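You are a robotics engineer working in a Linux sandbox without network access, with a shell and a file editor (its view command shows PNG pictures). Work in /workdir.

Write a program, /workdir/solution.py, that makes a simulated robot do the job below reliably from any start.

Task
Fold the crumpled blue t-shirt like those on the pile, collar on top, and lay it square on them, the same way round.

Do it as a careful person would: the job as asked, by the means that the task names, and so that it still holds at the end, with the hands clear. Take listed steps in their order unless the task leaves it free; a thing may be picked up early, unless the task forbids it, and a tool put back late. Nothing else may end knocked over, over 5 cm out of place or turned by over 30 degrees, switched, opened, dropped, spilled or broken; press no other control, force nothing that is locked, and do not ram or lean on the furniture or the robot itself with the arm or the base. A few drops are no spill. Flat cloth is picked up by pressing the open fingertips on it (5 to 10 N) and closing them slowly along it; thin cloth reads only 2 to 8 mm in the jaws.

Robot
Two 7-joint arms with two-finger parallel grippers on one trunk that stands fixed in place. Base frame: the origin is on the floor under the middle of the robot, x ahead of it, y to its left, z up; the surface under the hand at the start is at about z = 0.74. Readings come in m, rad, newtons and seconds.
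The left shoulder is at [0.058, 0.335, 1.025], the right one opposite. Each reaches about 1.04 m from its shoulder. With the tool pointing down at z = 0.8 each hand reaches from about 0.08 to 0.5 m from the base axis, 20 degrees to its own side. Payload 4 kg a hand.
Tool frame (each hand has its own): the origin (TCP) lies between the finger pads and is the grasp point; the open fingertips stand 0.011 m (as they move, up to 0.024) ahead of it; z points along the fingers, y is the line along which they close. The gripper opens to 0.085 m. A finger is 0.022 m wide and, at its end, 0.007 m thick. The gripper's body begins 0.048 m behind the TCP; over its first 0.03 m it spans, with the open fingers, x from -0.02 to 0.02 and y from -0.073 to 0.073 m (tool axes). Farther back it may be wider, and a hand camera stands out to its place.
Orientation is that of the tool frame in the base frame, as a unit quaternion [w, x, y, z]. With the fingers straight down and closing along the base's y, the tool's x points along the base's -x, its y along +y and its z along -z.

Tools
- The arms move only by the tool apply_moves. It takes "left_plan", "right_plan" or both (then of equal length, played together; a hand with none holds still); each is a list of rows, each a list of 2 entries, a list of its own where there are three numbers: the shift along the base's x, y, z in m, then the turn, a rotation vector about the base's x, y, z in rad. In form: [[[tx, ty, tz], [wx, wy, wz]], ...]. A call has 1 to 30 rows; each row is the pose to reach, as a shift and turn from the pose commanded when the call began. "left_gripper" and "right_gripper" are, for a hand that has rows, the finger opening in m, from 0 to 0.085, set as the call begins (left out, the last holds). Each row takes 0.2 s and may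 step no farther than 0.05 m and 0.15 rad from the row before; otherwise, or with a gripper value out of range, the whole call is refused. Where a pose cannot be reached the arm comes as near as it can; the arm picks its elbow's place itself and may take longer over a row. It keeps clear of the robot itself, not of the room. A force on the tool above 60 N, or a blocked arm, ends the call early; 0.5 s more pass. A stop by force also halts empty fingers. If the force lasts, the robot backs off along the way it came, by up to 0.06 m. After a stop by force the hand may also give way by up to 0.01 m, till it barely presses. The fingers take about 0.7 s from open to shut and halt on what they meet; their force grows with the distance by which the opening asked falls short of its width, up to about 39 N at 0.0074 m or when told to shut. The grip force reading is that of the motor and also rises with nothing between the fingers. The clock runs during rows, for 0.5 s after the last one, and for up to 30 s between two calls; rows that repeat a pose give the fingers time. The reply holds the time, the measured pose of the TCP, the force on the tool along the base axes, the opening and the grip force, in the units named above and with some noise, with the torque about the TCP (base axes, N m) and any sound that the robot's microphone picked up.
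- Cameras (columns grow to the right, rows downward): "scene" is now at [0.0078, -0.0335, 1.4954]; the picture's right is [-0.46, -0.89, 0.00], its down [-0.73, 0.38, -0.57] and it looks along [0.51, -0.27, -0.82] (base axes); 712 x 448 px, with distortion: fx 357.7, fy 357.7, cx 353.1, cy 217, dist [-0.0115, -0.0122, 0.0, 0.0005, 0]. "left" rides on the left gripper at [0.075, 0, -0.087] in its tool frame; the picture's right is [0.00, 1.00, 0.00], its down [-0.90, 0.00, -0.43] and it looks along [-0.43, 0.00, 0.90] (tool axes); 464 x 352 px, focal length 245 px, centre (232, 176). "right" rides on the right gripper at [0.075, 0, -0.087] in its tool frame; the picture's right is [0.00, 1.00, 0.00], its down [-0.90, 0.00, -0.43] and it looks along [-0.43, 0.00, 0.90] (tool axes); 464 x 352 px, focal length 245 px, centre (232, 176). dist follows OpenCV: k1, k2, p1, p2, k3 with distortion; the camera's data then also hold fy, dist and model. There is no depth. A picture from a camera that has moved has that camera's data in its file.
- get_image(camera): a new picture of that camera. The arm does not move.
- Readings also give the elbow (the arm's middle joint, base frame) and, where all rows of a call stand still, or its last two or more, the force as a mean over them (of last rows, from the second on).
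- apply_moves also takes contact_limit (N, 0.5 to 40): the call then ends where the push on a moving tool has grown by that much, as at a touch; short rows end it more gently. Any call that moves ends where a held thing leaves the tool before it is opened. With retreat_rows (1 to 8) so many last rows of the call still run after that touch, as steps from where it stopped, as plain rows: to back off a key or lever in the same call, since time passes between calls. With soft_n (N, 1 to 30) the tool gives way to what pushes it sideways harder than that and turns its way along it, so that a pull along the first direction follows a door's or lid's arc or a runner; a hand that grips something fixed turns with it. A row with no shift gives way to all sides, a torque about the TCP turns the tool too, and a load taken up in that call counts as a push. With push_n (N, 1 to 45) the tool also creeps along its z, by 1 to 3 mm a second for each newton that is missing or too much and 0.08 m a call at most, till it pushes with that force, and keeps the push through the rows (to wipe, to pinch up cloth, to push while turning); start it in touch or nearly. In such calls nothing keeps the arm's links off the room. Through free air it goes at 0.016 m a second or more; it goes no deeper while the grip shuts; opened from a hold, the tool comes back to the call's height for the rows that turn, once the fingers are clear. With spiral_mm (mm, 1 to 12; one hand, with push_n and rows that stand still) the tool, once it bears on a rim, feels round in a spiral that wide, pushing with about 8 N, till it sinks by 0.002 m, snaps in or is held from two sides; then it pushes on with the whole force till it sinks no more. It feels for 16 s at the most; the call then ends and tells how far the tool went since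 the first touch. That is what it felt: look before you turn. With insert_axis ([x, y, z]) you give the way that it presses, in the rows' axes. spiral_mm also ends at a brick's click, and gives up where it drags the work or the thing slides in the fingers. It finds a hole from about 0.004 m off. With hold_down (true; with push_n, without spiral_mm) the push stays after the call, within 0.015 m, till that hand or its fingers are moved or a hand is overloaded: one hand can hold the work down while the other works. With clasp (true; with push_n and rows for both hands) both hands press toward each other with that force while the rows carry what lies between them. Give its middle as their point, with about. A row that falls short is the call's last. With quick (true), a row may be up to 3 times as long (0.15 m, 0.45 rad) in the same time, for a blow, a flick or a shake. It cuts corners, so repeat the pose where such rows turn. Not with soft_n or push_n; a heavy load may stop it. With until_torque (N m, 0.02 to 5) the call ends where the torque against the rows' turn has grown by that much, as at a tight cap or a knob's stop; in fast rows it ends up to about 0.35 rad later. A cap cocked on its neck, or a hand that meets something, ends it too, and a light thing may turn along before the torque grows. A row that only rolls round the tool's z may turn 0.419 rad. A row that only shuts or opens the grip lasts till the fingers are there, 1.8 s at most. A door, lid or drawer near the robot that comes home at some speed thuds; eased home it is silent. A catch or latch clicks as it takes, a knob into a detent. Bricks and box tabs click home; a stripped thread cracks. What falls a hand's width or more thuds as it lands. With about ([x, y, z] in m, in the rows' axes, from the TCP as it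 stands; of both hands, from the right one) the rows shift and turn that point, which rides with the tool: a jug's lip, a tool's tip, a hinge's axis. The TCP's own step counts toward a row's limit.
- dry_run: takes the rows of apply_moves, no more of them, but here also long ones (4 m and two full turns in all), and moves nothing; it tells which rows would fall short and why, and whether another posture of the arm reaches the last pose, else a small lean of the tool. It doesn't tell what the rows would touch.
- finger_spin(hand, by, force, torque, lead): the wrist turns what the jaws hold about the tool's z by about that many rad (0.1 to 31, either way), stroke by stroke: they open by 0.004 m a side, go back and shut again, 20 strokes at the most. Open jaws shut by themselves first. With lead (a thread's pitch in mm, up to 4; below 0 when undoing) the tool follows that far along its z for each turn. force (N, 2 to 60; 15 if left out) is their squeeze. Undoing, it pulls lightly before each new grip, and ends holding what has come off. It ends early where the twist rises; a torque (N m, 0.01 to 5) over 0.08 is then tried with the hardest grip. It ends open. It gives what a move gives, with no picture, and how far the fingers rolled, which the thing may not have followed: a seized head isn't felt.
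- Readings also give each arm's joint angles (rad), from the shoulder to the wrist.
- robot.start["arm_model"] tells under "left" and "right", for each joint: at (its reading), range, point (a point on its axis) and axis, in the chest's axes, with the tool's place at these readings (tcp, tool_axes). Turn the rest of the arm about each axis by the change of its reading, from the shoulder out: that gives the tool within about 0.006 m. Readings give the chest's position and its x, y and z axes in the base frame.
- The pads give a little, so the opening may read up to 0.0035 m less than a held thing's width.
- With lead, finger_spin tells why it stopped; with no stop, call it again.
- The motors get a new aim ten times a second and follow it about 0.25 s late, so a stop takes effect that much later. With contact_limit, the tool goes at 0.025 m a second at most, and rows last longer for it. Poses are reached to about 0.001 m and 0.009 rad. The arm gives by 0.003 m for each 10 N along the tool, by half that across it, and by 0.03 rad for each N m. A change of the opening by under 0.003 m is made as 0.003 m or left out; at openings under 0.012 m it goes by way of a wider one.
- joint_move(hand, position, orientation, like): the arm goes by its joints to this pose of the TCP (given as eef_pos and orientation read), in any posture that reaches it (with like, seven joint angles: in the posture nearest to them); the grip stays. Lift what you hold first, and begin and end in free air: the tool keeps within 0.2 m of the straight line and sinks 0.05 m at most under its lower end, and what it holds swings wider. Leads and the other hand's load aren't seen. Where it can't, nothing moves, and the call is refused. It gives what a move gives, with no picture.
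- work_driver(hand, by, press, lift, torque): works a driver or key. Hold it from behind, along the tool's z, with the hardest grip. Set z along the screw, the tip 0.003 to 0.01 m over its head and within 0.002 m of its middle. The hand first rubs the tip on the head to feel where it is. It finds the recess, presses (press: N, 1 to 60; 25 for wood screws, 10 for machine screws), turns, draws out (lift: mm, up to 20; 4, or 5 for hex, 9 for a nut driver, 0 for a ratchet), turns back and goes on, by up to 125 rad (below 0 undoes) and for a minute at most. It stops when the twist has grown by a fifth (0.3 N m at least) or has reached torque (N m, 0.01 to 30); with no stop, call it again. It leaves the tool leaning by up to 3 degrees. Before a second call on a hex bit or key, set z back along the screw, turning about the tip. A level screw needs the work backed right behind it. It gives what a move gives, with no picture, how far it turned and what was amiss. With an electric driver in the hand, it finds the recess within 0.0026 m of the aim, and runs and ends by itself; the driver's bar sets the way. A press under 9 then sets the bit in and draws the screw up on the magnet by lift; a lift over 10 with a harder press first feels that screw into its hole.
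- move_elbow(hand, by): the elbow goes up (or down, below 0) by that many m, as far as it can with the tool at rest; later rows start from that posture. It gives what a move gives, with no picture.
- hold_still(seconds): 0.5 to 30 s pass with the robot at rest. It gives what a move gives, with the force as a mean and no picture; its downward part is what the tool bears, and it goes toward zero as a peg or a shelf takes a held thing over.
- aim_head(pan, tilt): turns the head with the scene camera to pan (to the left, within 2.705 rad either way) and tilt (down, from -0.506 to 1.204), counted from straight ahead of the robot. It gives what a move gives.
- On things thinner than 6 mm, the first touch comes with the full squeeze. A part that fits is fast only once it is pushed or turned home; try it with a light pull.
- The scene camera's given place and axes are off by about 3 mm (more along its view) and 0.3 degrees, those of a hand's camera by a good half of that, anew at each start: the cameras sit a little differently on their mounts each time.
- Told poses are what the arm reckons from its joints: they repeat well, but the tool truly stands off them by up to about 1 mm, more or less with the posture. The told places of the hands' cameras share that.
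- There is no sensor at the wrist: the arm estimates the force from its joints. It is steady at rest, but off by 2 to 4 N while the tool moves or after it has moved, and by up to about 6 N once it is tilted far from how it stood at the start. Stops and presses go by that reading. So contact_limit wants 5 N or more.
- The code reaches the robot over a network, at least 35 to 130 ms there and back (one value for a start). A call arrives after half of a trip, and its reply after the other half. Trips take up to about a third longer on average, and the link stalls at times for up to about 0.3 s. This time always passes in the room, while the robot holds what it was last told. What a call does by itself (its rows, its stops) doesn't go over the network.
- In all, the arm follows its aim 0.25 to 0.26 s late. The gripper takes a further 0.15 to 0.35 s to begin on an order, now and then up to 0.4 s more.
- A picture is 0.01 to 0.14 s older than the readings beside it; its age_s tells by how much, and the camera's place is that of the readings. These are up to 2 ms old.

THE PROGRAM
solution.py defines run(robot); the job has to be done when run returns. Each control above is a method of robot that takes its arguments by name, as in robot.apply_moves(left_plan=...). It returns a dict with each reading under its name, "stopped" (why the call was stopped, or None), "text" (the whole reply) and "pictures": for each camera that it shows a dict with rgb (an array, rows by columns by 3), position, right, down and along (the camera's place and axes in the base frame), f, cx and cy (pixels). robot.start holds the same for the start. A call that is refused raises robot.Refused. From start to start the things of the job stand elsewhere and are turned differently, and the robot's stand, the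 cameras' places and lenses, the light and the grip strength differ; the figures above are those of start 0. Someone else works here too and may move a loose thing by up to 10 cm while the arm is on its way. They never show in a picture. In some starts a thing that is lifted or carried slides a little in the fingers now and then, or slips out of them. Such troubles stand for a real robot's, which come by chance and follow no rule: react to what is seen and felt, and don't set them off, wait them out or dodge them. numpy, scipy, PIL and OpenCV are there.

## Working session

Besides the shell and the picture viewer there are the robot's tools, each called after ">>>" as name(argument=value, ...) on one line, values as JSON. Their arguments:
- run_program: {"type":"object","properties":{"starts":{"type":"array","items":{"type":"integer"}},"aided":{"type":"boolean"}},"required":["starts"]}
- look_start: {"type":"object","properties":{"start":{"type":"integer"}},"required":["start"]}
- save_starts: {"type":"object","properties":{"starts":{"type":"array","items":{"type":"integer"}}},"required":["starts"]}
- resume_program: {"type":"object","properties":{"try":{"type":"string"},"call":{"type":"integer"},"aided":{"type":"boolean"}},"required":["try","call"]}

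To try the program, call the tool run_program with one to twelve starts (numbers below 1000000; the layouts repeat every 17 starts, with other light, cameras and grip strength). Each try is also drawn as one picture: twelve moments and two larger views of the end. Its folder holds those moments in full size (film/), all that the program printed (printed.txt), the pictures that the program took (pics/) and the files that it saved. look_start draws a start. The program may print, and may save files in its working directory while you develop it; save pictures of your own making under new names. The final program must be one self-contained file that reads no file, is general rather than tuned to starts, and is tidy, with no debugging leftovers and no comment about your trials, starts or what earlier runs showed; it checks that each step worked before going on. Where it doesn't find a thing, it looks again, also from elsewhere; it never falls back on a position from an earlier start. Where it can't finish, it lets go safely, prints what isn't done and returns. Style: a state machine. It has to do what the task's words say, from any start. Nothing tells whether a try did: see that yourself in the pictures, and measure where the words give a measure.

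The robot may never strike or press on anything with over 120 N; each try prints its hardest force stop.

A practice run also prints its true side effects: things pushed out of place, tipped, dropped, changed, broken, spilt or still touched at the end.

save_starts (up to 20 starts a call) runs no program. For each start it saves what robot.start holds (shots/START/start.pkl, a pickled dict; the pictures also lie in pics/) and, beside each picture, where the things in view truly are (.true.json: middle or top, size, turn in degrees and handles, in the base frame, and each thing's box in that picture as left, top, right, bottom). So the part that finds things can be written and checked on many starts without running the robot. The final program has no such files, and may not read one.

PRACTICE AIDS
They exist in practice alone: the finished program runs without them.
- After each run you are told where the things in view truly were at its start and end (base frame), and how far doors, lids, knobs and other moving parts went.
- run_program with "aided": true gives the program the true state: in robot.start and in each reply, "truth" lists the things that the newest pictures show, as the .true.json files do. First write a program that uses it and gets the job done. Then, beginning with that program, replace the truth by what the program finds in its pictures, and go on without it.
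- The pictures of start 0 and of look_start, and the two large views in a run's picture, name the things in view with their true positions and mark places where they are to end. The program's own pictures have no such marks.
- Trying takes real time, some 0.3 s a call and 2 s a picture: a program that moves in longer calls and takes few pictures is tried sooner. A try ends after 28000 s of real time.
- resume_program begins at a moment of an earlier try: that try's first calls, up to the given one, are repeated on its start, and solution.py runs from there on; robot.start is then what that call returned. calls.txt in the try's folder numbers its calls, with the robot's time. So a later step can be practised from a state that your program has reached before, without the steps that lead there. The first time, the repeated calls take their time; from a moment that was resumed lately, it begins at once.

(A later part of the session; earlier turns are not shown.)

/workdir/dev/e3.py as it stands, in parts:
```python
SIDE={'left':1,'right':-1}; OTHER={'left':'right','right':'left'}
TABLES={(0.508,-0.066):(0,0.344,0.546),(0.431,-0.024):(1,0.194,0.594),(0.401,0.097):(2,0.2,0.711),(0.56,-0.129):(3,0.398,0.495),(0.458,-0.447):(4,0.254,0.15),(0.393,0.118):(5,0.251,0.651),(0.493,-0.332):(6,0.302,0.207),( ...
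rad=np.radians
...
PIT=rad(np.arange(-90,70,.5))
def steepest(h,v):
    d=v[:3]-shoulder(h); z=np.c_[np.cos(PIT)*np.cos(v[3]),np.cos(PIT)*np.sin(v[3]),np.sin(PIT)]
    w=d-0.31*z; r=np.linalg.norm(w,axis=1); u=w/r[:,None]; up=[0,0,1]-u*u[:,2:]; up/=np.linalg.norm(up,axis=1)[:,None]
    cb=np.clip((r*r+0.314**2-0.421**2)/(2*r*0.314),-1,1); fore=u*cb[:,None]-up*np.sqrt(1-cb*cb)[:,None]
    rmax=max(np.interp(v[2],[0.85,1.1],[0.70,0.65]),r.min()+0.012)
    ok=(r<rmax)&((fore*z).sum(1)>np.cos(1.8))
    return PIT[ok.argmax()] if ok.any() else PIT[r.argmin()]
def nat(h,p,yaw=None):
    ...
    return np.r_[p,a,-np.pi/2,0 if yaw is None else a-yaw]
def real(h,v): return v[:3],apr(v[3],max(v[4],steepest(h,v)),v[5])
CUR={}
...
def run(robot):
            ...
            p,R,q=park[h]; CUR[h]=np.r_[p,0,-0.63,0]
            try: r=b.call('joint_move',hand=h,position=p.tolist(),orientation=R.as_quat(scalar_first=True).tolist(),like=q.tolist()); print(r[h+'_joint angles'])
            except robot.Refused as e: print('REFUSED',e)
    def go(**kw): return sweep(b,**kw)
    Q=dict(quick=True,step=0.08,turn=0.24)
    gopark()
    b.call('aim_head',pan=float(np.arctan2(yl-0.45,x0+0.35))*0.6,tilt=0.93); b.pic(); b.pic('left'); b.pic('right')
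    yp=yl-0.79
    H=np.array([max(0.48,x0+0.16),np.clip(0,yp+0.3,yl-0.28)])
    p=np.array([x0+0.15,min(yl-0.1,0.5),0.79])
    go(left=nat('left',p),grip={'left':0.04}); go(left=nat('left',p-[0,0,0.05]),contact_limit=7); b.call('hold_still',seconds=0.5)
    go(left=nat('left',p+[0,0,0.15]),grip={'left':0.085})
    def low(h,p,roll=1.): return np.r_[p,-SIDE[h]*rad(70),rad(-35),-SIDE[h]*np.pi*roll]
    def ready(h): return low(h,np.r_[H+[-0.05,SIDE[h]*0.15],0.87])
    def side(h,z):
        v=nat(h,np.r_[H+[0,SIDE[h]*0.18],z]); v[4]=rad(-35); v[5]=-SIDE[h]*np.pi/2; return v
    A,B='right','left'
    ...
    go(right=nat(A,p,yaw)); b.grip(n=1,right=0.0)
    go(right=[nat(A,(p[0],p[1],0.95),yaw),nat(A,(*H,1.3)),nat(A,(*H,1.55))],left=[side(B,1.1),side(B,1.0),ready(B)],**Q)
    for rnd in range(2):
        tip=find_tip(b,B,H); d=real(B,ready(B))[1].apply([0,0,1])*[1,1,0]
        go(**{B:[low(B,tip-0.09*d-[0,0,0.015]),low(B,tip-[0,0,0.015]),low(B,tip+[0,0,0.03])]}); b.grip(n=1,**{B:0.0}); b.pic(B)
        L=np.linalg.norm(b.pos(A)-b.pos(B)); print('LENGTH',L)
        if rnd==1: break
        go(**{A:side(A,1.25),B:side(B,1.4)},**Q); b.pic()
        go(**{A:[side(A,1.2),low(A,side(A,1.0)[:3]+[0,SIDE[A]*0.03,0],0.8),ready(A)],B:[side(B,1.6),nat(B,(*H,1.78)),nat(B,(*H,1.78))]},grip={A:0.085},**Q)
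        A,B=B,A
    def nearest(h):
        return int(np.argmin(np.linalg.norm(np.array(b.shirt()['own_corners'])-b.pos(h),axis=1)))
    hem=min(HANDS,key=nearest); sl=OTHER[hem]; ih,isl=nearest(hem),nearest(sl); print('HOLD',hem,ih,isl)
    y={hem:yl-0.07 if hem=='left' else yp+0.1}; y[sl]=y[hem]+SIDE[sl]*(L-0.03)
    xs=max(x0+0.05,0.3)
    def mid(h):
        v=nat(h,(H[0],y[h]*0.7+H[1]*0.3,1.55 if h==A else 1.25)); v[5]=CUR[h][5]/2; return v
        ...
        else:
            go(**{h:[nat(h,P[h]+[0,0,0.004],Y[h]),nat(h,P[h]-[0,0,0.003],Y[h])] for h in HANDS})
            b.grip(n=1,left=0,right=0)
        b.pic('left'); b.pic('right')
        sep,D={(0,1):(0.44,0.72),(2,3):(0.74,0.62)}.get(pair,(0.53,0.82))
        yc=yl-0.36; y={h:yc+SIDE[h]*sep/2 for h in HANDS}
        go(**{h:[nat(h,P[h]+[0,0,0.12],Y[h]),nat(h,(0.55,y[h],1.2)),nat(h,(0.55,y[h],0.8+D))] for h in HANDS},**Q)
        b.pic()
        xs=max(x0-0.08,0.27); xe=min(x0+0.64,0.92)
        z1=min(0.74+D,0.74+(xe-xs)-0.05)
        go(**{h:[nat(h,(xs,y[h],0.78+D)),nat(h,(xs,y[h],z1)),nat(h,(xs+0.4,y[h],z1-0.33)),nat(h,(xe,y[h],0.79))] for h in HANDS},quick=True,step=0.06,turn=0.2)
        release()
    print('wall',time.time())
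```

```bash
cd /workdir/dev; python3 - <<'E'
s=open('e3.py').read()
s=s.replace('''    ok=(r<rmax)&((fore*z).sum(1)>np.cos(1.8))
    return PIT[ok.argmax()] if ok.any() else PIT[r.argmin()]''','''    bad=np.maximum(r-rmax,0)+np.maximum(0.38-r,0)+0.3*np.maximum(np.cos(1.85)-(fore*z).sum(1),0)
    return PIT[(100*bad+abs(PIT-v[4])).argmin()]''')
s=s.replace("max(v[4],steepest(h,v))","steepest(h,v)").replace("max(0.48,x0+0.16)","0.54").replace("rad(70),rad(-35)","rad(80),rad(-35)").replace("(*H,1.78)","(*H,1.76)")
s=s.replace("(0.401,0.097):(2,0.2,0.711)","(0.596,0.064):(2,0.401,0.6)").replace("xs=max(x0-0.08,0.27)","xs=max(x0-0.08,0.3)")
open('e3.py','w').write(s)
E
cd ..; cat dev/lib0.py dev/kin.py dev/e3.py > solution.py; python3 dev/mock0.py 0 1 15 3 5 6 8 9 11 12 14 16 2>&1| grep -E '!!|Error|SHORT|File' | grep -v LOW| cut -c1-150 | head -60
```

```text
!!START 0
!!START 1
!!START 15
!!START 3
!!START 5
!!FAST left [ 0.8   0.02  1.    0.02  0.08 -0.24 -0.1 ] [ 0.54 -0.07  1.71]
!!FAST left [-0.92 -0.04 -1.19 -0.03 -0.41  0.32  0.68] [ 0.54 -0.07  1.67]
!!START 6
!!START 8
!!FAST left [ 0.77  0.03  0.92  0.03 -0.16 -0.24  0.17] [ 0.54 -0.04  1.73]
!!FAST left [-0.57 -0.07 -0.7  -0.02 -0.3   0.29  0.46] [ 0.54 -0.03  1.7 ]
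!!START 9
!!FAST left [ 0.77  0.04  0.95  0.02 -0.21 -0.23  0.2 ] [ 0.54 -0.05  1.73]
!!FAST left [-0.68 -0.07 -0.87 -0.01 -0.18  0.29  0.39] [ 0.54 -0.04  1.7 ]
!!ERR right 0.024 [ 0.34 -0.28  0.81] [ 0.1   0.36 -0.05  2.53  0.1  -0.    1.5 ]
!!ERR right 0.046 [ 0.34 -0.28  0.81] [-0.73  0.89 -1.4   2.53 -1.48 -0.94  3.01]
!!FAST right [-0.83  0.53 -1.35  0.   -1.58 -0.93  1.51] [ 0.34 -0.28  0.81]
!!ERR right 0.073 [ 0.34 -0.28  0.81] [-0.74  0.99 -1.5   2.53 -1.43 -1.07  2.99]
!!ERR right 0.1 [ 0.34 -0.28  0.81] [-0.76  1.   -1.49  2.53 -1.35 -1.08  2.97]
!!ERR right 0.126 [ 0.34 -0.28  0.81] [-0.8   1.03 -1.49  2.53 -1.26 -1.07  2.98]
!!ERR right 0.151 [ 0.34 -0.28  0.81] [-1.23  1.04 -1.16  2.53 -0.62 -0.49  3.05]
!!FAST right [-0.43  0.02  0.33  0.    0.64  0.58  0.07] [ 0.34 -0.28  0.81]
!!ERR right 0.127 [ 0.34 -0.28  0.81] [-1.82  2.03 -0.07  2.53  1.34 -0.96  3.05]
!!FAST right [-0.59  0.98  1.09  0.    1.96 -0.48  0.  ] [ 0.34 -0.28  0.81]
!!ERR right 0.101 [ 0.34 -0.28  0.81] [-1.63  2.09  0.06  2.53  1.49 -1.28  3.05]
!!ERR right 0.075 [ 0.34 -0.28  0.81] [-1.93  2.09  0.02  2.53  1.54 -0.97  3.05]
!!ERR right 0.045 [ 0.34 -0.28  0.81] [-3.05  2.2  -0.06  2.53  1.86  0.15  2.8 ]
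!!FAST right [-1.12  0.11 -0.08  0.    0.32  1.11 -0.26] [ 0.34 -0.28  0.81]
!!ERR right 0.021 [ 0.34 -0.28  0.8 ] [-3.05  2.2  -0.03  2.53  1.62  0.11  3.05]
!!ERR right 0.006 [ 0.34 -0.28  0.8 ] [-2.6   2.2   0.01  2.49  1.94 -0.37  2.79]
!!ERR right 0.014 [ 0.34 -0.28  0.8 ] [-2.19  2.2   0.01  2.38  2.02 -0.83  2.74]
!!ERR right 0.022 [ 0.34 -0.28  0.8 ] [-1.53  2.2   0.01  2.27  1.95 -1.48  2.86]
!!FAST right [ 0.66  0.    0.   -0.11 -0.07 -0.65  0.12] [ 0.34 -0.28  0.8 ]
!!ERR right 0.031 [ 0.34 -0.28  0.76] [-1.53  2.2   0.01  2.15  1.95 -1.5   2.75]
SHORT right [ 0.34435229 -0.28151869  0.757       0.18464027 -1.57079633 -1.565526  ] 
!!ERR right 0.013 [ 0.34 -0.29  0.81] [-1.47  2.2   0.01  2.28  1.95 -1.56  2.89]
!!ERR right 0.044 [ 0.34 -0.29  0.81] [-3.05  2.2  -0.14  2.53  1.61  0.19  2.99]
!!FAST right [-1.16  0.   -0.2   0.03 -0.16  1.29 -0.07] [ 0.34 -0.29  0.81]
!!ERR right 0.095 [ 0.34 -0.29  0.82] [-3.05  2.2  -0.25  2.53  1.87  0.33  2.63]
!!ERR right 0.146 [ 0.34 -0.29  0.82] [-3.05  2.2  -0.45  2.53  1.84  0.54  2.51]
!!ERR right 0.109 [ 0.34 -0.29  0.82] [-0.95  0.94 -1.5   2.53  1.8   0.91 -0.03]
!!FAST right [ 2.11 -1.26 -1.06  0.   -0.04  0.36 -2.54] [ 0.34 -0.29  0.82]
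!!ERR right 0.057 [ 0.34 -0.29  0.82] [-0.84  0.91 -1.5   2.53  1.64  0.96 -0.05]
!!ERR right 0.006 [ 0.34 -0.29  0.82] [-0.8   0.92 -1.49  2.53  1.51  0.98 -0.01]
!!START 11
!!START 12
!!START 14
!!START 16
!!ERR left 0.031 [0.36 0.3  0.84] [-0.34  0.27 -0.49  2.53  1.42  0.11 -1.39]
!!FAST left [-0.33  0.02 -0.38  0.    1.21  0.04 -1.2 ] [0.36 0.3  0.84]
!!ERR left 0.057 [0.36 0.3  0.83] [-0.87  0.84 -1.5   2.53  1.65  0.92 -1.67]
!!FAST left [-0.53  0.56 -1.01  0.    0.23  0.81 -0.29] [0.36 0.3  0.83]
!!ERR left 0.087 [0.35 0.3  0.83] [-0.88  0.86 -1.5   2.53  1.74  0.94 -1.71]
!!ERR left 0.116 [0.35 0.3  0.82] [-0.91  0.9  -1.5   2.53  1.84  0.95 -1.72]
!!ERR left 0.145 [0.35 0.3  0.82] [-1.18  1.09 -1.51  2.53  2.01  0.83 -1.47]
!!ERR left 0.131 [0.35 0.3  0.82] [-2.71  2.2  -0.42  2.53  2.56  0.28  0.2 ]
!!FAST left [-1.53  1.11  1.09  0.    0.55 -0.54  1.67] [0.35 0.3  0.82]
!!ERR left 0.102 [0.35 0.3  0.81] [-2.99  2.2  -0.17  2.53  2.39  0.2   0.61]
!!ERR left 0.072 [0.35 0.3  0.81] [-3.05  2.2  -0.1   2.53  2.18  0.16  0.88]
!!ERR left 0.041 [0.35 0.3  0.81] [-3.05  2.2  -0.06  2.53  1.96  0.1   1.13]
```

```bash
cd /workdir; sed -i 's/np.maximum(0.38-r,0)/np.maximum(min(0.38,r[0])-r,0)/' dev/e3.py; cat dev/lib0.py dev/kin.py dev/e3.py > solution.py; python3 dev/mock0.py 0 1 15 3 5 6 8 9 11 12 14 16 2>&1| grep -E '!!|Error|SHORT|File' | grep -v LOW| cut -c1-150 | head -40
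```

```text
!!START 0
!!START 1
!!START 15
!!START 3
!!START 5
!!FAST left [ 0.8   0.02  1.    0.02  0.08 -0.24 -0.1 ] [ 0.54 -0.07  1.71]
!!FAST left [-0.92 -0.04 -1.19 -0.03 -0.41  0.32  0.68] [ 0.54 -0.07  1.67]
!!START 6
!!START 8
!!FAST left [ 0.77  0.03  0.92  0.03 -0.16 -0.24  0.17] [ 0.54 -0.04  1.73]
!!FAST left [-0.57 -0.07 -0.7  -0.02 -0.3   0.29  0.46] [ 0.54 -0.03  1.7 ]
!!START 9
!!FAST left [ 0.77  0.04  0.95  0.02 -0.21 -0.23  0.2 ] [ 0.54 -0.05  1.73]
!!FAST left [-0.68 -0.07 -0.87 -0.01 -0.18  0.29  0.39] [ 0.54 -0.04  1.7 ]
!!START 11
!!START 12
!!START 14
!!START 16
!!FAST left [ 0.7   0.03  0.76  0.02 -0.21 -0.21  0.32] [0.54 0.01 1.76]
```

>>> run_program(starts=[0,1,15,3,5,6,8,9,11,12,14,16], aided=true)

```text
start 0: the program crashed; ended at 39 s after 17 calls; force stops 0; side effects: work shirt is still touched; picture: runs/004_start0/film.png
truly, at the start (base frame, m): blue work t-shirt middle [0.508, -0.066, 0.782], its own corners (two of the hem, then the upper outer ends) [[0.439, -0.111, 0.741], [0.535, -0.095, 0.799], [0.455, -0.18, 0.741], [0.476, -0.05, 0.741]], the middle of its top edge [0.515, -0.151, 0.742], 14% lying open; folded blue t-shirt middle [0.577, -0.415, 0.769], turned -79.0 degrees; folded blue t-shirt middle [0.581, -0.414, 0.749], turned -82.0 degrees
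truly, at the end (base frame, m): blue work t-shirt middle [0.589, 0.089, 1.431], its own corners (two of the hem, then the upper outer ends) [[0.584, 0.115, 1.3], [0.59, 0.071, 1.504], [0.58, 0.019, 1.36], [0.623, 0.13, 1.159]], the middle of its top edge [0.59, 0.115, 1.295], 8% lying open
_elbow: [-0.0038, -0.3331, 1.4408]
left joints allow a turn about the tool's z of: [4.014, -4.014]
chest position: [-0.0, -0.0002, 1.0249]
chest axes: [[1.0, 0.0, 0.0], [0.0, 1.0, 0.0], [0.0, 0.0, 1.0]]
head pan, tilt: [0.08, 0.929]
stopped in row 2 (left hand): the force on the tool changed by as much as was asked; the commanded pose now lies on the row's line, as far along as the tool got
#9 hold_still real 1.6 t=24.2 stop=None [0.4946, 0.4464, 0.7624] F[1.0, 0.3, 1.5] w0.0404 g0.4 | [0.5401, -0.3285, 1.3724] F[-0.4, -1.4, -2.2] w0.0852 g0.0
#10 apply_moves real 1.1 t=25.6 stop=None [0.4934, 0.4465, 0.9393] F[0.3, 0.5, 0.0] w0.0852 g0.1 | [0.5403, -0.3284, 1.3723] F[-0.2, -0.9, -2.8] w0.0852 g0.1
#11 apply_moves real 2.3 t=28.8 stop=None [0.5403, 0.2349, 1.1005] F[0.2, -0.3, 2.9] w0.0852 g0.0 | [0.5401, -0.3283, 1.3725] F[-1.4, 0.7, -1.9] w0.0852 g0.0
#12 apply_moves real 3.2 t=31.8 stop=None [0.5405, 0.2349, 1.1004] F[0.2, 0.4, 3.6] w0.0852 g0.1 | [0.5076, -0.0359, 0.9297] F[0.7, -0.5, -0.3] w0.0852 g0.2
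#13 apply_moves real 11.7 t=32.9 stop=None [0.5404, 0.2349, 1.1005] F[-0.1, 0.2, 3.5] w0.0852 g0.0 | [0.5086, -0.0363, 0.8221] F[-1.1, -1.7, 1.1] w0.0852 g0.2
#14 apply_moves real 93.0 t=35.6 stop=None [0.5404, 0.2349, 1.1005] F[-0.1, 0.2, 3.4] w0.0852 g0.0 | [0.508, -0.0364, 0.8231] F[-0.6, -1.1, 0.7] w0.0092 g38.5
#15 apply_moves real 131.1 t=39.0 stop=None [0.4907, 0.2065, 0.87] F[-2.4, -1.8, 4.7] w0.0852 g0.0 | [0.5413, 0.0562, 1.5483] F[-0.4, 2.3, -4.9] w0.0088 g38.4
#16 get_image real 3.2 t=39.0 stop=None [0.4907, 0.2065, 0.87] F[-2.4, -1.8, 4.7] w0.0852 g0.0 | [0.5413, 0.0562, 1.5483] F[-0.4, 2.3, -4.9] w0.0088 g38.4
    {'name': 'blue work t-shirt', 'centre': [0.588, 0.091, 1.43], 'corners': [[0.677, 0.014, 1.254], [0.63, 0.156, 1.395], [0.519, 0.153, 1.551], [0.522, 0.039, 1.549]], 'top_z': 1.625, 'own_corners': [[0.578, 0.118, 1.3], [0.59, 0.072, 1.502], [0.578, 0.017, 1.358], [0.615, 0.132, 1.159]], 'lies_open': 0.07, 'neck': [0.585, 0.117, 1.294]}
#17 get_image real 3.4 t=39.0 stop=None [0.4907, 0.2065, 0.87] F[-2.4, -1.8, 4.7] w0.0852 g0.0 | [0.5413, 0.0562, 1.5483] F[-0.4, 2.3, -4.9] w0.0088 g38.4
    {'name': 'blue work t-shirt', 'centre': [0.588, 0.089, 1.431], 'corners': [[0.678, 0.011, 1.255], [0.627, 0.157, 1.384], [0.518, 0.152, 1.551], [0.522, 0.039, 1.549]], 'top_z': 1.625, 'own_corners': [[0.584, 0.116, 1.3], [0.59, 0.072, 1.503], [0.58, 0.019, 1.359], [0.622, 0.13, 1.159]], 'lies_open': 0.08, 'neck': [0.59, 0.115, 1.295]}
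no tip

start 1: the program crashed; ended at 41 s after 17 calls; force stops 0; side effects: work shirt is still touched; picture: runs/004_start1/film.png
truly, at the start (base frame, m): blue work t-shirt middle [0.431, -0.024, 0.782], its own corners (two of the hem, then the upper outer ends) [[0.358, -0.064, 0.741], [0.455, -0.055, 0.799], [0.369, -0.134, 0.741], [0.4, -0.006, 0.741]], the middle of its top edge [0.431, -0.11, 0.742], 14% lying open; folded blue t-shirt middle [0.459, -0.383, 0.769], turned -86.0 degrees; folded blue t-shirt middle [0.464, -0.387, 0.749], turned -89.0 degrees
truly, at the end (base frame, m): blue work t-shirt middle [0.581, 0.139, 1.475], its own corners (two of the hem, then the upper outer ends) [[0.605, 0.192, 1.386], [0.563, 0.116, 1.541], [0.559, 0.117, 1.41], [0.646, 0.155, 1.24]], the middle of its top edge [0.593, 0.183, 1.374], 8% lying open
[-0.0031, -0.332, 1.4409]
left joints allow a turn about the tool's z of: [4.363, -4.363]
chest position: [-0.0001, -0.0, 1.0249]
chest axes: [[1.0, 0.0, 0.0], [0.0, 1.0, 0.0], [0.0, 0.0, 1.0]]
head pan, tilt: [0.157, 0.932]
stopped in row 2 (left hand): the force on the tool changed by as much as was asked; the commanded pose now lies on the row's line, as far along as the tool got
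#9 hold_still real 1.7 t=24.6 stop=None [0.3437, 0.4933, 0.7625] F[-0.3, -0.1, -0.4] w0.04 g0.0 | [0.5403, -0.3291, 1.3724] F[-2.1, -1.7, -1.2] w0.0852 g0.0
#10 apply_moves real 1.3 t=25.9 stop=None [0.3444, 0.4946, 0.9402] F[0.6, 1.1, -0.5] w0.0852 g0.1 | [0.5403, -0.3289, 1.3724] F[-2.3, -1.6, -1.1] w0.0852 g0.1
#11 apply_moves real 2.5 t=29.1 stop=None [0.5401, 0.284, 1.1001] F[-1.0, 0.8, -0.8] w0.0852 g0.2 | [0.5403, -0.3289, 1.3724] F[-2.5, -2.2, -0.3] w0.0852 g0.1
#12 apply_moves real 3.8 t=32.2 stop=None [0.5401, 0.284, 1.0996] F[-1.0, 1.3, -0.1] w0.0852 g0.0 | [0.4312, -0.0234, 0.9302] F[-0.8, -0.6, 2.3] w0.0852 g0.0
#13 apply_moves real 30.3 t=33.6 stop=None [0.54, 0.2839, 1.0996] F[-0.8, 1.5, 0.2] w0.0852 g0.0 | [0.4308, -0.0235, 0.7911] F[-0.1, 0.3, 5.0] w0.0852 g0.3
#14 apply_moves real 190.9 t=37.0 stop=None [0.54, 0.2839, 1.0996] F[-0.7, 1.4, 0.2] w0.0852 g0.1 | [0.4308, -0.0233, 0.7933] F[-1.2, 0.3, 8.6] w0.016 g24.8
#15 apply_moves real 105.3 t=40.6 stop=None [0.4901, 0.2544, 0.8712] F[0.1, -0.1, -2.3] w0.0852 g0.0 | [0.5403, 0.1029, 1.5464] F[-3.8, 0.2, -3.1] w0.0148 g21.5
#16 get_image real 3.5 t=40.6 stop=None [0.4901, 0.2544, 0.8712] F[0.1, -0.1, -2.3] w0.0852 g0.0 | [0.5403, 0.1029, 1.5464] F[-3.8, 0.2, -3.1] w0.0148 g21.5
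    {'name': 'blue work t-shirt', 'centre': [0.581, 0.14, 1.474], 'corners': [[0.657, 0.059, 1.328], [0.634, 0.219, 1.292], [0.49, 0.209, 1.557], [0.519, 0.072, 1.583]], 'top_z': 1.622, 'own_corners': [[0.602, 0.193, 1.385], [0.564, 0.117, 1.54], [0.559, 0.117, 1.41], [0.653, 0.162, 1.239]], 'lies_open': 0.08, 'neck': [0.59, 0.183, 1.373]}
#17 get_image real 3.9 t=40.6 stop=None [0.4901, 0.2544, 0.8712] F[0.1, -0.1, -2.3] w0.0852 g0.0 | [0.5403, 0.1029, 1.5464] F[-3.8, 0.2, -3.1] w0.0148 g21.5
    {'name': 'blue work t-shirt', 'centre': [0.581, 0.139, 1.475], 'corners': [[0.658, 0.056, 1.33], [0.624, 0.232, 1.289], [0.491, 0.209, 1.558], [0.519, 0.071, 1.583]], 'top_z': 1.623, 'own_corners': [[0.605, 0.192, 1.386], [0.563, 0.116, 1.541], [0.559, 0.117, 1.41], [0.649, 0.157, 1.24]], 'lies_open': 0.08, 'neck': [0.592, 0.183, 1.374]}
no tip

start 15: the program crashed; ended at 57 s after 25 calls; force stops 0; side effects: work shirt is still touched; picture: runs/004_start15/film.png
truly, at the start (base frame, m): blue work t-shirt middle [0.596, 0.064, 0.782], its own corners (two of the hem, then the upper outer ends) [[0.54, 0.003, 0.741], [0.629, 0.043, 0.799], [0.574, -0.059, 0.741], [0.561, 0.071, 0.741]], the middle of its top edge [0.624, -0.017, 0.742], 14% lying open; folded blue t-shirt middle [0.627, -0.384, 0.769], turned -92.0 degrees
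truly, at the end (base frame, m): blue work t-shirt middle [0.546, 0.117, 1.334], its own corners (two of the hem, then the upper outer ends) [[0.625, 0.084, 1.387], [0.546, 0.111, 1.793], [0.563, 0.132, 1.213], [0.566, 0.059, 1.014]], the middle of its top edge [0.562, 0.14, 1.078], 8% lying open; folded blue t-shirt middle [0.627, -0.384, 0.769], turned -92.0 degrees; folded blue t-shirt middle [0.632, -0.394, 0.749], turned -94.0 degrees
#19 apply_moves real 77.0 t=49.8 stop=None [0.498, 0.1003, 0.899] F[-0.2, 4.5, 5.6] w0.004 g5.1 | [0.5403, 0.1095, 1.5487] F[3.4, -0.7, -1.3] w0.0068 g14.5
#20 get_image real 2.8 t=49.8 stop=None [0.498, 0.1003, 0.899] F[-0.2, 4.5, 5.6] w0.004 g5.1 | [0.5403, 0.1095, 1.5487] F[3.4, -0.7, -1.3] w0.0068 g14.5
    {'name': 'blue work t-shirt', 'centre': [0.55, 0.107, 1.235], 'corners': [[0.639, 0.132, 1.125], [0.541, 0.211, 1.381], [0.467, 0.023, 1.002], [0.571, -0.009, 1.116]], 'top_z': 1.575, 'own_corners': [[0.523, 0.162, 0.971], [0.495, 0.1, 0.867], [0.639, 0.131, 1.098], [0.55, 0.182, 1.393]], 'lies_open': 0.09, 'neck': [0.556, 0.177, 1.44]}
LENGTH 0.6511405531834121
#21 apply_moves real 52.3 t=52.7 stop=None [0.5404, 0.2905, 1.4009] F[-3.1, -1.0, 0.8] w0.004 g5.7 | [0.5399, -0.0701, 1.2506] F[2.6, 0.6, -0.5] w0.0064 g14.2
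#22 get_image real 4.9 t=52.7 stop=None [0.5404, 0.2905, 1.4009] F[-3.1, -1.0, 0.8] w0.004 g5.7 | [0.5399, -0.0701, 1.2506] F[2.6, 0.6, -0.5] w0.0064 g14.2
    {'name': 'blue work t-shirt', 'centre': [0.528, 0.115, 1.139], 'corners': [[0.622, -0.054, 1.064], [0.593, 0.351, 1.058], [0.513, 0.316, 1.418], [0.533, -0.08, 1.256]], 'top_z': 1.424, 'own_corners': [[0.593, 0.351, 1.058], [0.556, 0.316, 1.388], [0.538, 0.17, 0.888], [0.592, -0.016, 1.109]], 'lies_open': 0.19, 'neck': [0.597, -0.027, 1.132]}
#23 apply_moves real 54.8 t=57.0 stop=None [0.5395, 0.1099, 1.7599] F[-2.8, 3.3, 4.7] w0.004 g5.0 | [0.4894, -0.0399, 0.8692] F[4.1, -1.3, 1.3] w0.0853 g0.1
#24 get_image real 2.8 t=57.0 stop=None [0.5395, 0.1099, 1.7599] F[-2.8, 3.3, 4.7] w0.004 g5.0 | [0.4894, -0.0399, 0.8692] F[4.1, -1.3, 1.3] w0.0853 g0.1
    {'name': 'blue work t-shirt', 'centre': [0.545, 0.1, 1.333], 'corners': [[0.632, 0.154, 1.389], [0.506, 0.181, 1.039], [0.448, 0.108, 1.027], [0.577, 0.005, 1.042]], 'top_z': 1.797, 'own_corners': [[0.63, 0.087, 1.388], [0.546, 0.111, 1.793], [0.565, 0.103, 1.212], [0.56, 0.03, 1.017]], 'lies_open': 0.08, 'neck': [0.571, 0.1, 1.079]}
#25 get_image real 2.7 t=57.0 stop=None [0.5395, 0.1099, 1.7599] F[-2.8, 3.3, 4.7] w0.004 g5.0 | [0.4894, -0.0399, 0.8692] F[4.1, -1.3, 1.3] w0.0853 g0.1
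    {'name': 'blue work t-shirt', 'centre': [0.545, 0.114, 1.334], 'corners': [[0.639, 0.165, 1.389], [0.484, 0.209, 1.041], [0.454, 0.119, 1.026], [0.582, 0.031, 1.03]], 'top_z': 1.797, 'own_corners': [[0.626, 0.085, 1.387], [0.546, 0.111, 1.793], [0.563, 0.127, 1.213], [0.564, 0.056, 1.015]], 'lies_open': 0.08, 'neck': [0.562, 0.134, 1.078]}
no tip

start 3: the program crashed; ended at 39 s after 17 calls; force stops 0; side effects: work shirt is still touched; picture: runs/004_start3/film.png
truly, at the start (base frame, m): blue work t-shirt middle [0.56, -0.129, 0.782], its own corners (two of the hem, then the upper outer ends) [[0.512, -0.197, 0.741], [0.596, -0.146, 0.799], [0.553, -0.255, 0.741], [0.525, -0.127, 0.741]], the middle of its top edge [0.598, -0.206, 0.742], 14% lying open; folded blue t-shirt middle [0.731, -0.449, 0.769], turned -93.0 degrees; folded blue t-shirt middle [0.736, -0.461, 0.749], turned -96.0 degrees
truly, at the end (base frame, m): blue work t-shirt middle [0.581, 0.023, 1.374], its own corners (two of the hem, then the upper outer ends) [[0.489, 0.056, 1.116], [0.577, 0.007, 1.498], [0.568, -0.043, 1.377], [0.631, 0.064, 1.112]], the middle of its top edge [0.628, -0.034, 1.288], 8% lying open
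ht_elbow: [-0.003, -0.332, 1.441]
left joints allow a turn about the tool's z of: [3.84, -4.014]
chest position: [-0.0, 0.0002, 1.0249]
chest axes: [[1.0, 0.0, 0.0], [0.0, 1.0, 0.0], [0.0, 0.0, 1.0]]
head pan, tilt: [0.035, 0.929]
stopped in row 2 (left hand): the force on the tool changed by as much as was asked; the commanded pose now lies on the row's line, as far along as the tool got
#9 hold_still real 1.5 t=23.9 stop=None [0.5474, 0.3951, 0.7629] F[0.0, 0.5, 0.2] w0.0405 g0.0 | [0.5403, -0.3286, 1.3725] F[1.8, -1.8, 0.3] w0.0851 g0.1
#10 apply_moves real 1.1 t=25.2 stop=None [0.5484, 0.3951, 0.94] F[1.8, -1.2, 0.4] w0.0849 g0.0 | [0.5405, -0.3285, 1.3725] F[1.6, -1.3, 0.4] w0.0851 g0.1
#11 apply_moves real 2.8 t=28.6 stop=None [0.5397, 0.1851, 1.1001] F[3.0, 1.5, -0.7] w0.0849 g0.0 | [0.5405, -0.3285, 1.3725] F[2.0, -1.2, 1.1] w0.0851 g0.1
#12 apply_moves real 3.0 t=31.6 stop=None [0.5401, 0.1846, 1.0998] F[1.9, 2.0, 0.2] w0.0849 g0.1 | [0.5603, -0.0983, 0.9298] F[1.6, -2.4, 0.3] w0.0851 g0.1
#13 apply_moves real 10.5 t=32.7 stop=None [0.5401, 0.1847, 1.0998] F[2.5, 1.7, 0.5] w0.0849 g0.0 | [0.5605, -0.0993, 0.823] F[1.6, -1.4, -0.3] w0.0851 g0.2
#14 apply_moves real 97.5 t=35.4 stop=None [0.5401, 0.1847, 1.0998] F[2.4, 1.6, 0.6] w0.0849 g0.0 | [0.5594, -0.1003, 0.8221] F[1.2, -1.3, -1.2] w0.0092 g36.7
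#15 apply_moves real 125.9 t=39.0 stop=None [0.49, 0.1556, 0.8702] F[5.5, -2.1, 1.2] w0.0849 g0.1 | [0.5401, 0.0047, 1.5499] F[1.6, -0.5, -0.9] w0.0087 g37.1
#16 get_image real 2.7 t=39.0 stop=None [0.49, 0.1556, 0.8702] F[5.5, -2.1, 1.2] w0.0849 g0.1 | [0.5401, 0.0047, 1.5499] F[1.6, -0.5, -0.9] w0.0087 g37.1
    {'name': 'blue work t-shirt', 'centre': [0.579, 0.021, 1.374], 'corners': [[0.697, 0.03, 1.195], [0.567, 0.105, 1.195], [0.465, 0.021, 1.185], [0.591, -0.082, 1.391]], 'top_z': 1.602, 'own_corners': [[0.484, 0.051, 1.117], [0.577, 0.007, 1.498], [0.563, -0.046, 1.378], [0.626, 0.058, 1.112]], 'lies_open': 0.08, 'neck': [0.623, -0.037, 1.288]}
#17 get_image real 3.2 t=39.0 stop=None [0.49, 0.1556, 0.8702] F[5.5, -2.1, 1.2] w0.0849 g0.1 | [0.5401, 0.0047, 1.5499] F[1.6, -0.5, -0.9] w0.0087 g37.1
    {'name': 'blue work t-shirt', 'centre': [0.581, 0.023, 1.374], 'corners': [[0.701, 0.031, 1.196], [0.567, 0.111, 1.195], [0.466, 0.036, 1.225], [0.596, -0.08, 1.39]], 'top_z': 1.602, 'own_corners': [[0.488, 0.054, 1.116], [0.577, 0.007, 1.498], [0.567, -0.044, 1.377], [0.629, 0.062, 1.112]], 'lies_open': 0.08, 'neck': [0.627, -0.035, 1.288]}
no tip

start 5: the program crashed; ended at 40 s after 17 calls; force stops 0; side effects: work shirt is still touched; picture: runs/004_start5/film.png
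truly, at the start (base frame, m): blue work t-shirt middle [0.458, -0.447, 0.782], its own corners (two of the hem, then the upper outer ends) [[0.375, -0.456, 0.741], [0.469, -0.485, 0.799], [0.359, -0.525, 0.741], [0.436, -0.419, 0.741]], the middle of its top edge [0.425, -0.526, 0.742], 14% lying open; folded blue t-shirt middle [0.494, -0.84, 0.769], turned -88.0 degrees; folded blue t-shirt middle [0.5, -0.847, 0.749], turned -91.0 degrees
truly, at the end (base frame, m): blue work t-shirt middle [0.588, -0.101, 1.452], its own corners (two of the hem, then the upper outer ends) [[0.575, -0.099, 1.307], [0.577, -0.112, 1.547], [0.574, -0.15, 1.4], [0.621, -0.039, 1.206]], the middle of its top edge [0.572, -0.111, 1.335], 8% lying open

left joints allow a turn about the tool's z of: [4.014, -4.014]
chest position: [-0.0002, 0.0001, 1.025]
chest axes: [[1.0, 0.0, 0.0], [0.0, 1.0, 0.0], [0.0, 0.0, 1.0]]
head pan, tilt: [-0.274, 0.93]
stopped in row 2 (left hand): the force on the tool changed by as much as was asked; the commanded pose now lies on the row's line, as far along as the tool got
#9 hold_still real 1.7 t=23.4 stop=None [0.4044, 0.0505, 0.7623] F[3.3, 1.2, -1.7] w0.0403 g0.5 | [0.54, -0.3287, 1.373] F[-0.9, -2.1, 1.5] w0.0851 g0.2
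#10 apply_moves real 1.3 t=24.9 stop=None [0.4034, 0.0498, 0.9404] F[0.4, 0.3, -2.2] w0.0851 g0.1 | [0.5401, -0.3286, 1.3729] F[-1.8, -2.0, 1.2] w0.0851 g0.1
#11 apply_moves real 3.7 t=29.0 stop=None [0.5404, 0.0504, 1.0999] F[-1.2, 0.2, -2.4] w0.0851 g0.1 | [0.5401, -0.3285, 1.373] F[-0.8, -2.4, 2.6] w0.0851 g0.1
#12 apply_moves real 3.4 t=31.8 stop=None [0.5405, 0.0505, 1.0998] F[-0.9, 0.3, -1.0] w0.0851 g0.0 | [0.458, -0.448, 0.9298] F[-1.2, -1.4, 2.2] w0.0851 g0.1
#13 apply_moves real 37.3 t=33.1 stop=None [0.5404, 0.0506, 1.0999] F[-0.4, 0.7, -1.5] w0.0851 g0.2 | [0.4579, -0.4459, 0.7916] F[0.6, -0.3, 5.0] w0.0851 g0.5
#14 apply_moves real 167.0 t=36.1 stop=None [0.5404, 0.0506, 1.0999] F[-2.0, 2.0, -2.7] w0.0851 g0.1 | [0.4584, -0.4478, 0.7929] F[-1.5, -3.5, 6.5] w0.0107 g40.8
#15 apply_moves real 109.8 t=39.9 stop=None [0.4903, 0.0202, 0.8705] F[-0.5, 2.3, -2.1] w0.0851 g0.0 | [0.5388, -0.1285, 1.5481] F[-2.1, -4.4, -0.8] w0.0096 g37.0
#16 get_image real 2.8 t=39.9 stop=None [0.4903, 0.0202, 0.8705] F[-0.5, 2.3, -2.1] w0.0851 g0.0 | [0.5388, -0.1285, 1.5481] F[-2.1, -4.4, -0.8] w0.0096 g37.0
    {'name': 'blue work t-shirt', 'centre': [0.588, -0.103, 1.452], 'corners': [[0.702, -0.108, 1.3], [0.552, -0.005, 1.539], [0.517, -0.15, 1.518], [0.681, -0.173, 1.321]], 'top_z': 1.616, 'own_corners': [[0.576, -0.1, 1.308], [0.576, -0.112, 1.547], [0.573, -0.151, 1.401], [0.613, -0.053, 1.206]], 'lies_open': 0.08, 'neck': [0.573, -0.112, 1.335]}
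#17 get_image real 3.6 t=39.9 stop=None [0.4903, 0.0202, 0.8705] F[-0.5, 2.3, -2.1] w0.0851 g0.0 | [0.5388, -0.1285, 1.5481] F[-2.1, -4.4, -0.8] w0.0096 g37.0
    {'name': 'blue work t-shirt', 'centre': [0.588, -0.102, 1.452], 'corners': [[0.687, -0.077, 1.278], [0.553, -0.005, 1.525], [0.517, -0.15, 1.517], [0.692, -0.168, 1.321]], 'top_z': 1.613, 'own_corners': [[0.575, -0.1, 1.307], [0.577, -0.112, 1.547], [0.574, -0.15, 1.4], [0.621, -0.041, 1.206]], 'lies_open': 0.08, 'neck': [0.572, -0.112, 1.335]}
no tip

start 6: the program ran to its end; ended at 151 s after 70 calls; force stops 0; side effects: none; picture: runs/004_start6/film.png
truly, at the start (base frame, m): blue work t-shirt middle [0.393, 0.118, 0.782], its own corners (two of the hem, then the upper outer ends) [[0.314, 0.094, 0.741], [0.41, 0.082, 0.799], [0.31, 0.024, 0.741], [0.367, 0.141, 0.741]], the middle of its top edge [0.375, 0.034, 0.742], 14% lying open; folded blue t-shirt middle [0.495, -0.314, 0.769], turned -91.0 degrees; folded blue t-shirt middle [0.5, -0.324, 0.749], turned -93.0 degrees
truly, at the end (base frame, m): blue work t-shirt middle [0.617, 0.318, 0.744], its own corners (two of the hem, then the upper outer ends) [[0.891, 0.515, 0.75], [0.887, 0.063, 0.758], [0.416, -0.005, 0.755], [0.436, 0.614, 0.76]], the middle of its top edge [0.306, 0.348, 0.742], 89% lying open
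0.974], [0.561, 0.552, 1.016]], 'lies_open': 0.1, 'neck': [0.588, 0.36, 0.892]}
#63 apply_moves real 44.7 t=137.8 stop=None [0.8898, 0.511, 0.7951] F[2.3, -1.9, 0.9] w0.0043 g8.4 | [0.8901, 0.0714, 0.7899] F[1.3, 1.7, 0.0] w0.0049 g4.9
#64 apply_moves real 13.3 t=140.1 stop=None [0.8896, 0.5128, 0.7918] F[2.5, -0.1, 0.6] w0.0599 g0.1 | [0.8917, 0.0692, 0.7904] F[0.3, -0.3, 2.1] w0.0597 g0.1
#65 apply_moves real 2.9 t=142.3 stop=None [0.8696, 0.5135, 0.9519] F[2.0, -0.7, 1.2] w0.0599 g0.1 | [0.8717, 0.0695, 0.949] F[0.7, 1.9, 1.4] w0.0597 g0.0
#66 joint_move real 3.0 t=145.9 stop=None [0.5407, 0.3284, 1.3722] F[3.9, -2.7, 0.5] w0.0599 g0.0 | [0.8716, 0.0695, 0.9489] F[0.7, 1.7, 0.8] w0.0597 g0.1
[0.052, -0.15, 0.04, 1.351, 0.017, 1.0, -0.012]
#67 joint_move real 3.5 t=150.6 stop=None [0.5408, 0.3286, 1.3724] F[2.3, -2.3, -0.5] w0.0599 g0.1 | [0.5413, -0.329, 1.3722] F[1.6, -0.5, -0.5] w0.0597 g0.0
[-0.026, -0.148, -0.016, 1.351, -0.014, 0.997, 0.012]
#68 get_image real 2.0 t=150.6 stop=None [0.5408, 0.3286, 1.3724] F[2.3, -2.3, -0.5] w0.0599 g0.1 | [0.5413, -0.329, 1.3722] F[1.6, -0.5, -0.5] w0.0597 g0.0
    {'name': 'blue work t-shirt', 'centre': [0.617, 0.318, 0.744], 'corners': [[0.937, 0.526, 0.748], [0.442, 0.636, 0.749], [0.416, -0.005, 0.755], [0.923, 0.067, 0.747]], 'top_z': 0.775, 'own_corners': [[0.891, 0.515, 0.75], [0.887, 0.063, 0.758], [0.416, -0.005, 0.755], [0.436, 0.614, 0.76]], 'lies_open': 0.89, 'neck': [0.306, 0.348, 0.742]}
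#69 get_image real 0.7 t=150.6 stop=None [0.5408, 0.3286, 1.3724] F[2.3, -2.3, -0.5] w0.0599 g0.1 | [0.5413, -0.329, 1.3722] F[1.6, -0.5, -0.5] w0.0597 g0.0
    {'name': 'blue work t-shirt', 'centre': [0.617, 0.318, 0.744], 'corners': [[0.937, 0.526, 0.748], [0.442, 0.636, 0.749], [0.416, -0.005, 0.755], [0.923, 0.067, 0.747]], 'top_z': 0.775, 'own_corners': [[0.891, 0.515, 0.75], [0.887, 0.063, 0.758], [0.416, -0.005, 0.755], [0.436, 0.614, 0.76]], 'lies_open': 0.89, 'neck': [0.306, 0.348, 0.742]}
#70 get_image real 0.7 t=150.6 stop=None [0.5408, 0.3286, 1.3724] F[2.3, -2.3, -0.5] w0.0599 g0.1 | [0.5413, -0.329, 1.3722] F[1.6, -0.5, -0.5] w0.0597 g0.0
    {'name': 'blue work t-shirt', 'centre': [0.617, 0.318, 0.744], 'corners': [[0.937, 0.526, 0.748], [0.442, 0.636, 0.749], [0.416, -0.005, 0.755], [0.923, 0.067, 0.747]], 'top_z': 0.775, 'own_corners': [[0.891, 0.515, 0.75], [0.887, 0.063, 0.758], [0.416, -0.005, 0.755], [0.436, 0.614, 0.76]], 'lies_open': 0.89, 'neck': [0.306, 0.348, 0.742]}
wall 1798072339.5870395

start 8: the program crashed; ended at 40 s after 17 calls; force stops 0; side effects: work shirt is still touched; picture: runs/004_start8/film.png
truly, at the start (base frame, m): blue work t-shirt middle [0.493, -0.332, 0.782], its own corners (two of the hem, then the upper outer ends) [[0.416, -0.364, 0.741], [0.514, -0.366, 0.799], [0.421, -0.435, 0.741], [0.464, -0.312, 0.741]], the middle of its top edge [0.484, -0.418, 0.742], 14% lying open
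truly, at the end (base frame, m): blue work t-shirt middle [0.588, -0.056, 1.411], its own corners (two of the hem, then the upper outer ends) [[0.566, -0.065, 1.291], [0.595, -0.06, 1.504], [0.602, -0.132, 1.37], [0.57, -0.035, 1.124]], the middle of its top edge [0.597, -0.083, 1.248], 7% lying open
 -0.339, 1.4411]
left joints allow a turn about the tool's z of: [4.014, -4.014]
chest position: [0.0001, 0.0001, 1.0247]
chest axes: [[1.0, 0.0, 0.0], [0.0, 1.0, 0.0], [0.0, 0.0, 1.0]]
head pan, tilt: [-0.215, 0.93]
stopped in row 2 (left hand): the force on the tool changed by as much as was asked; the commanded pose now lies on the row's line, as far along as the tool got
#9 hold_still real 1.9 t=24.2 stop=None [0.4521, 0.1076, 0.7628] F[-0.1, 1.1, 1.4] w0.0403 g0.5 | [0.5404, -0.3292, 1.3725] F[1.0, 2.1, 0.8] w0.0853 g0.1
#10 apply_moves real 1.2 t=25.6 stop=None [0.4518, 0.1071, 0.9396] F[-0.1, -1.4, -0.5] w0.0853 g0.0 | [0.5405, -0.3291, 1.3724] F[1.6, 1.2, 2.2] w0.0853 g0.0
#11 apply_moves real 3.8 t=29.7 stop=None [0.5404, 0.1067, 1.1] F[-1.8, -1.1, -0.9] w0.0853 g0.1 | [0.5406, -0.329, 1.3724] F[0.5, 0.9, 1.7] w0.0853 g0.1
#12 apply_moves real 3.7 t=32.3 stop=None [0.5402, 0.1066, 1.1001] F[-1.4, 0.1, -0.7] w0.0853 g0.1 | [0.4921, -0.3018, 0.9304] F[0.9, -1.3, 0.5] w0.0853 g0.0
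#13 apply_moves real 10.4 t=33.6 stop=None [0.5404, 0.1065, 1.1] F[-0.2, -1.2, -1.6] w0.0853 g0.0 | [0.4936, -0.3017, 0.8214] F[1.8, 1.5, 0.8] w0.0853 g0.6
#14 apply_moves real 99.4 t=36.5 stop=None [0.5403, 0.1065, 1.1001] F[-0.1, -1.1, -1.5] w0.0853 g0.1 | [0.4934, -0.3019, 0.8219] F[2.7, -0.2, 1.4] w0.0084 g37.1
#15 apply_moves real 124.5 t=40.0 stop=None [0.4902, 0.0769, 0.8714] F[-2.5, -0.9, 1.8] w0.0853 g0.1 | [0.5403, -0.0735, 1.5494] F[1.7, 1.3, 0.4] w0.0077 g34.4
#16 get_image real 4.8 t=40.0 stop=None [0.4902, 0.0769, 0.8714] F[-2.5, -0.9, 1.8] w0.0853 g0.1 | [0.5403, -0.0735, 1.5494] F[1.7, 1.3, 0.4] w0.0077 g34.4
    {'name': 'blue work t-shirt', 'centre': [0.588, -0.054, 1.411], 'corners': [[0.676, -0.11, 1.263], [0.609, 0.031, 1.49], [0.522, 0.004, 1.54], [0.554, -0.123, 1.481]], 'top_z': 1.618, 'own_corners': [[0.567, -0.067, 1.292], [0.595, -0.059, 1.504], [0.608, -0.126, 1.37], [0.567, -0.033, 1.125]], 'lies_open': 0.07, 'neck': [0.603, -0.08, 1.249]}
#17 get_image real 6.5 t=40.0 stop=None [0.4902, 0.0769, 0.8714] F[-2.5, -0.9, 1.8] w0.0853 g0.1 | [0.5403, -0.0735, 1.5494] F[1.7, 1.3, 0.4] w0.0077 g34.4
    {'name': 'blue work t-shirt', 'centre': [0.587, -0.057, 1.411], 'corners': [[0.662, -0.126, 1.262], [0.613, 0.028, 1.489], [0.531, 0.017, 1.539], [0.54, -0.114, 1.466]], 'top_z': 1.618, 'own_corners': [[0.564, -0.066, 1.292], [0.595, -0.06, 1.504], [0.603, -0.132, 1.37], [0.567, -0.037, 1.124]], 'lies_open': 0.07, 'neck': [0.596, -0.083, 1.248]}
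no tip

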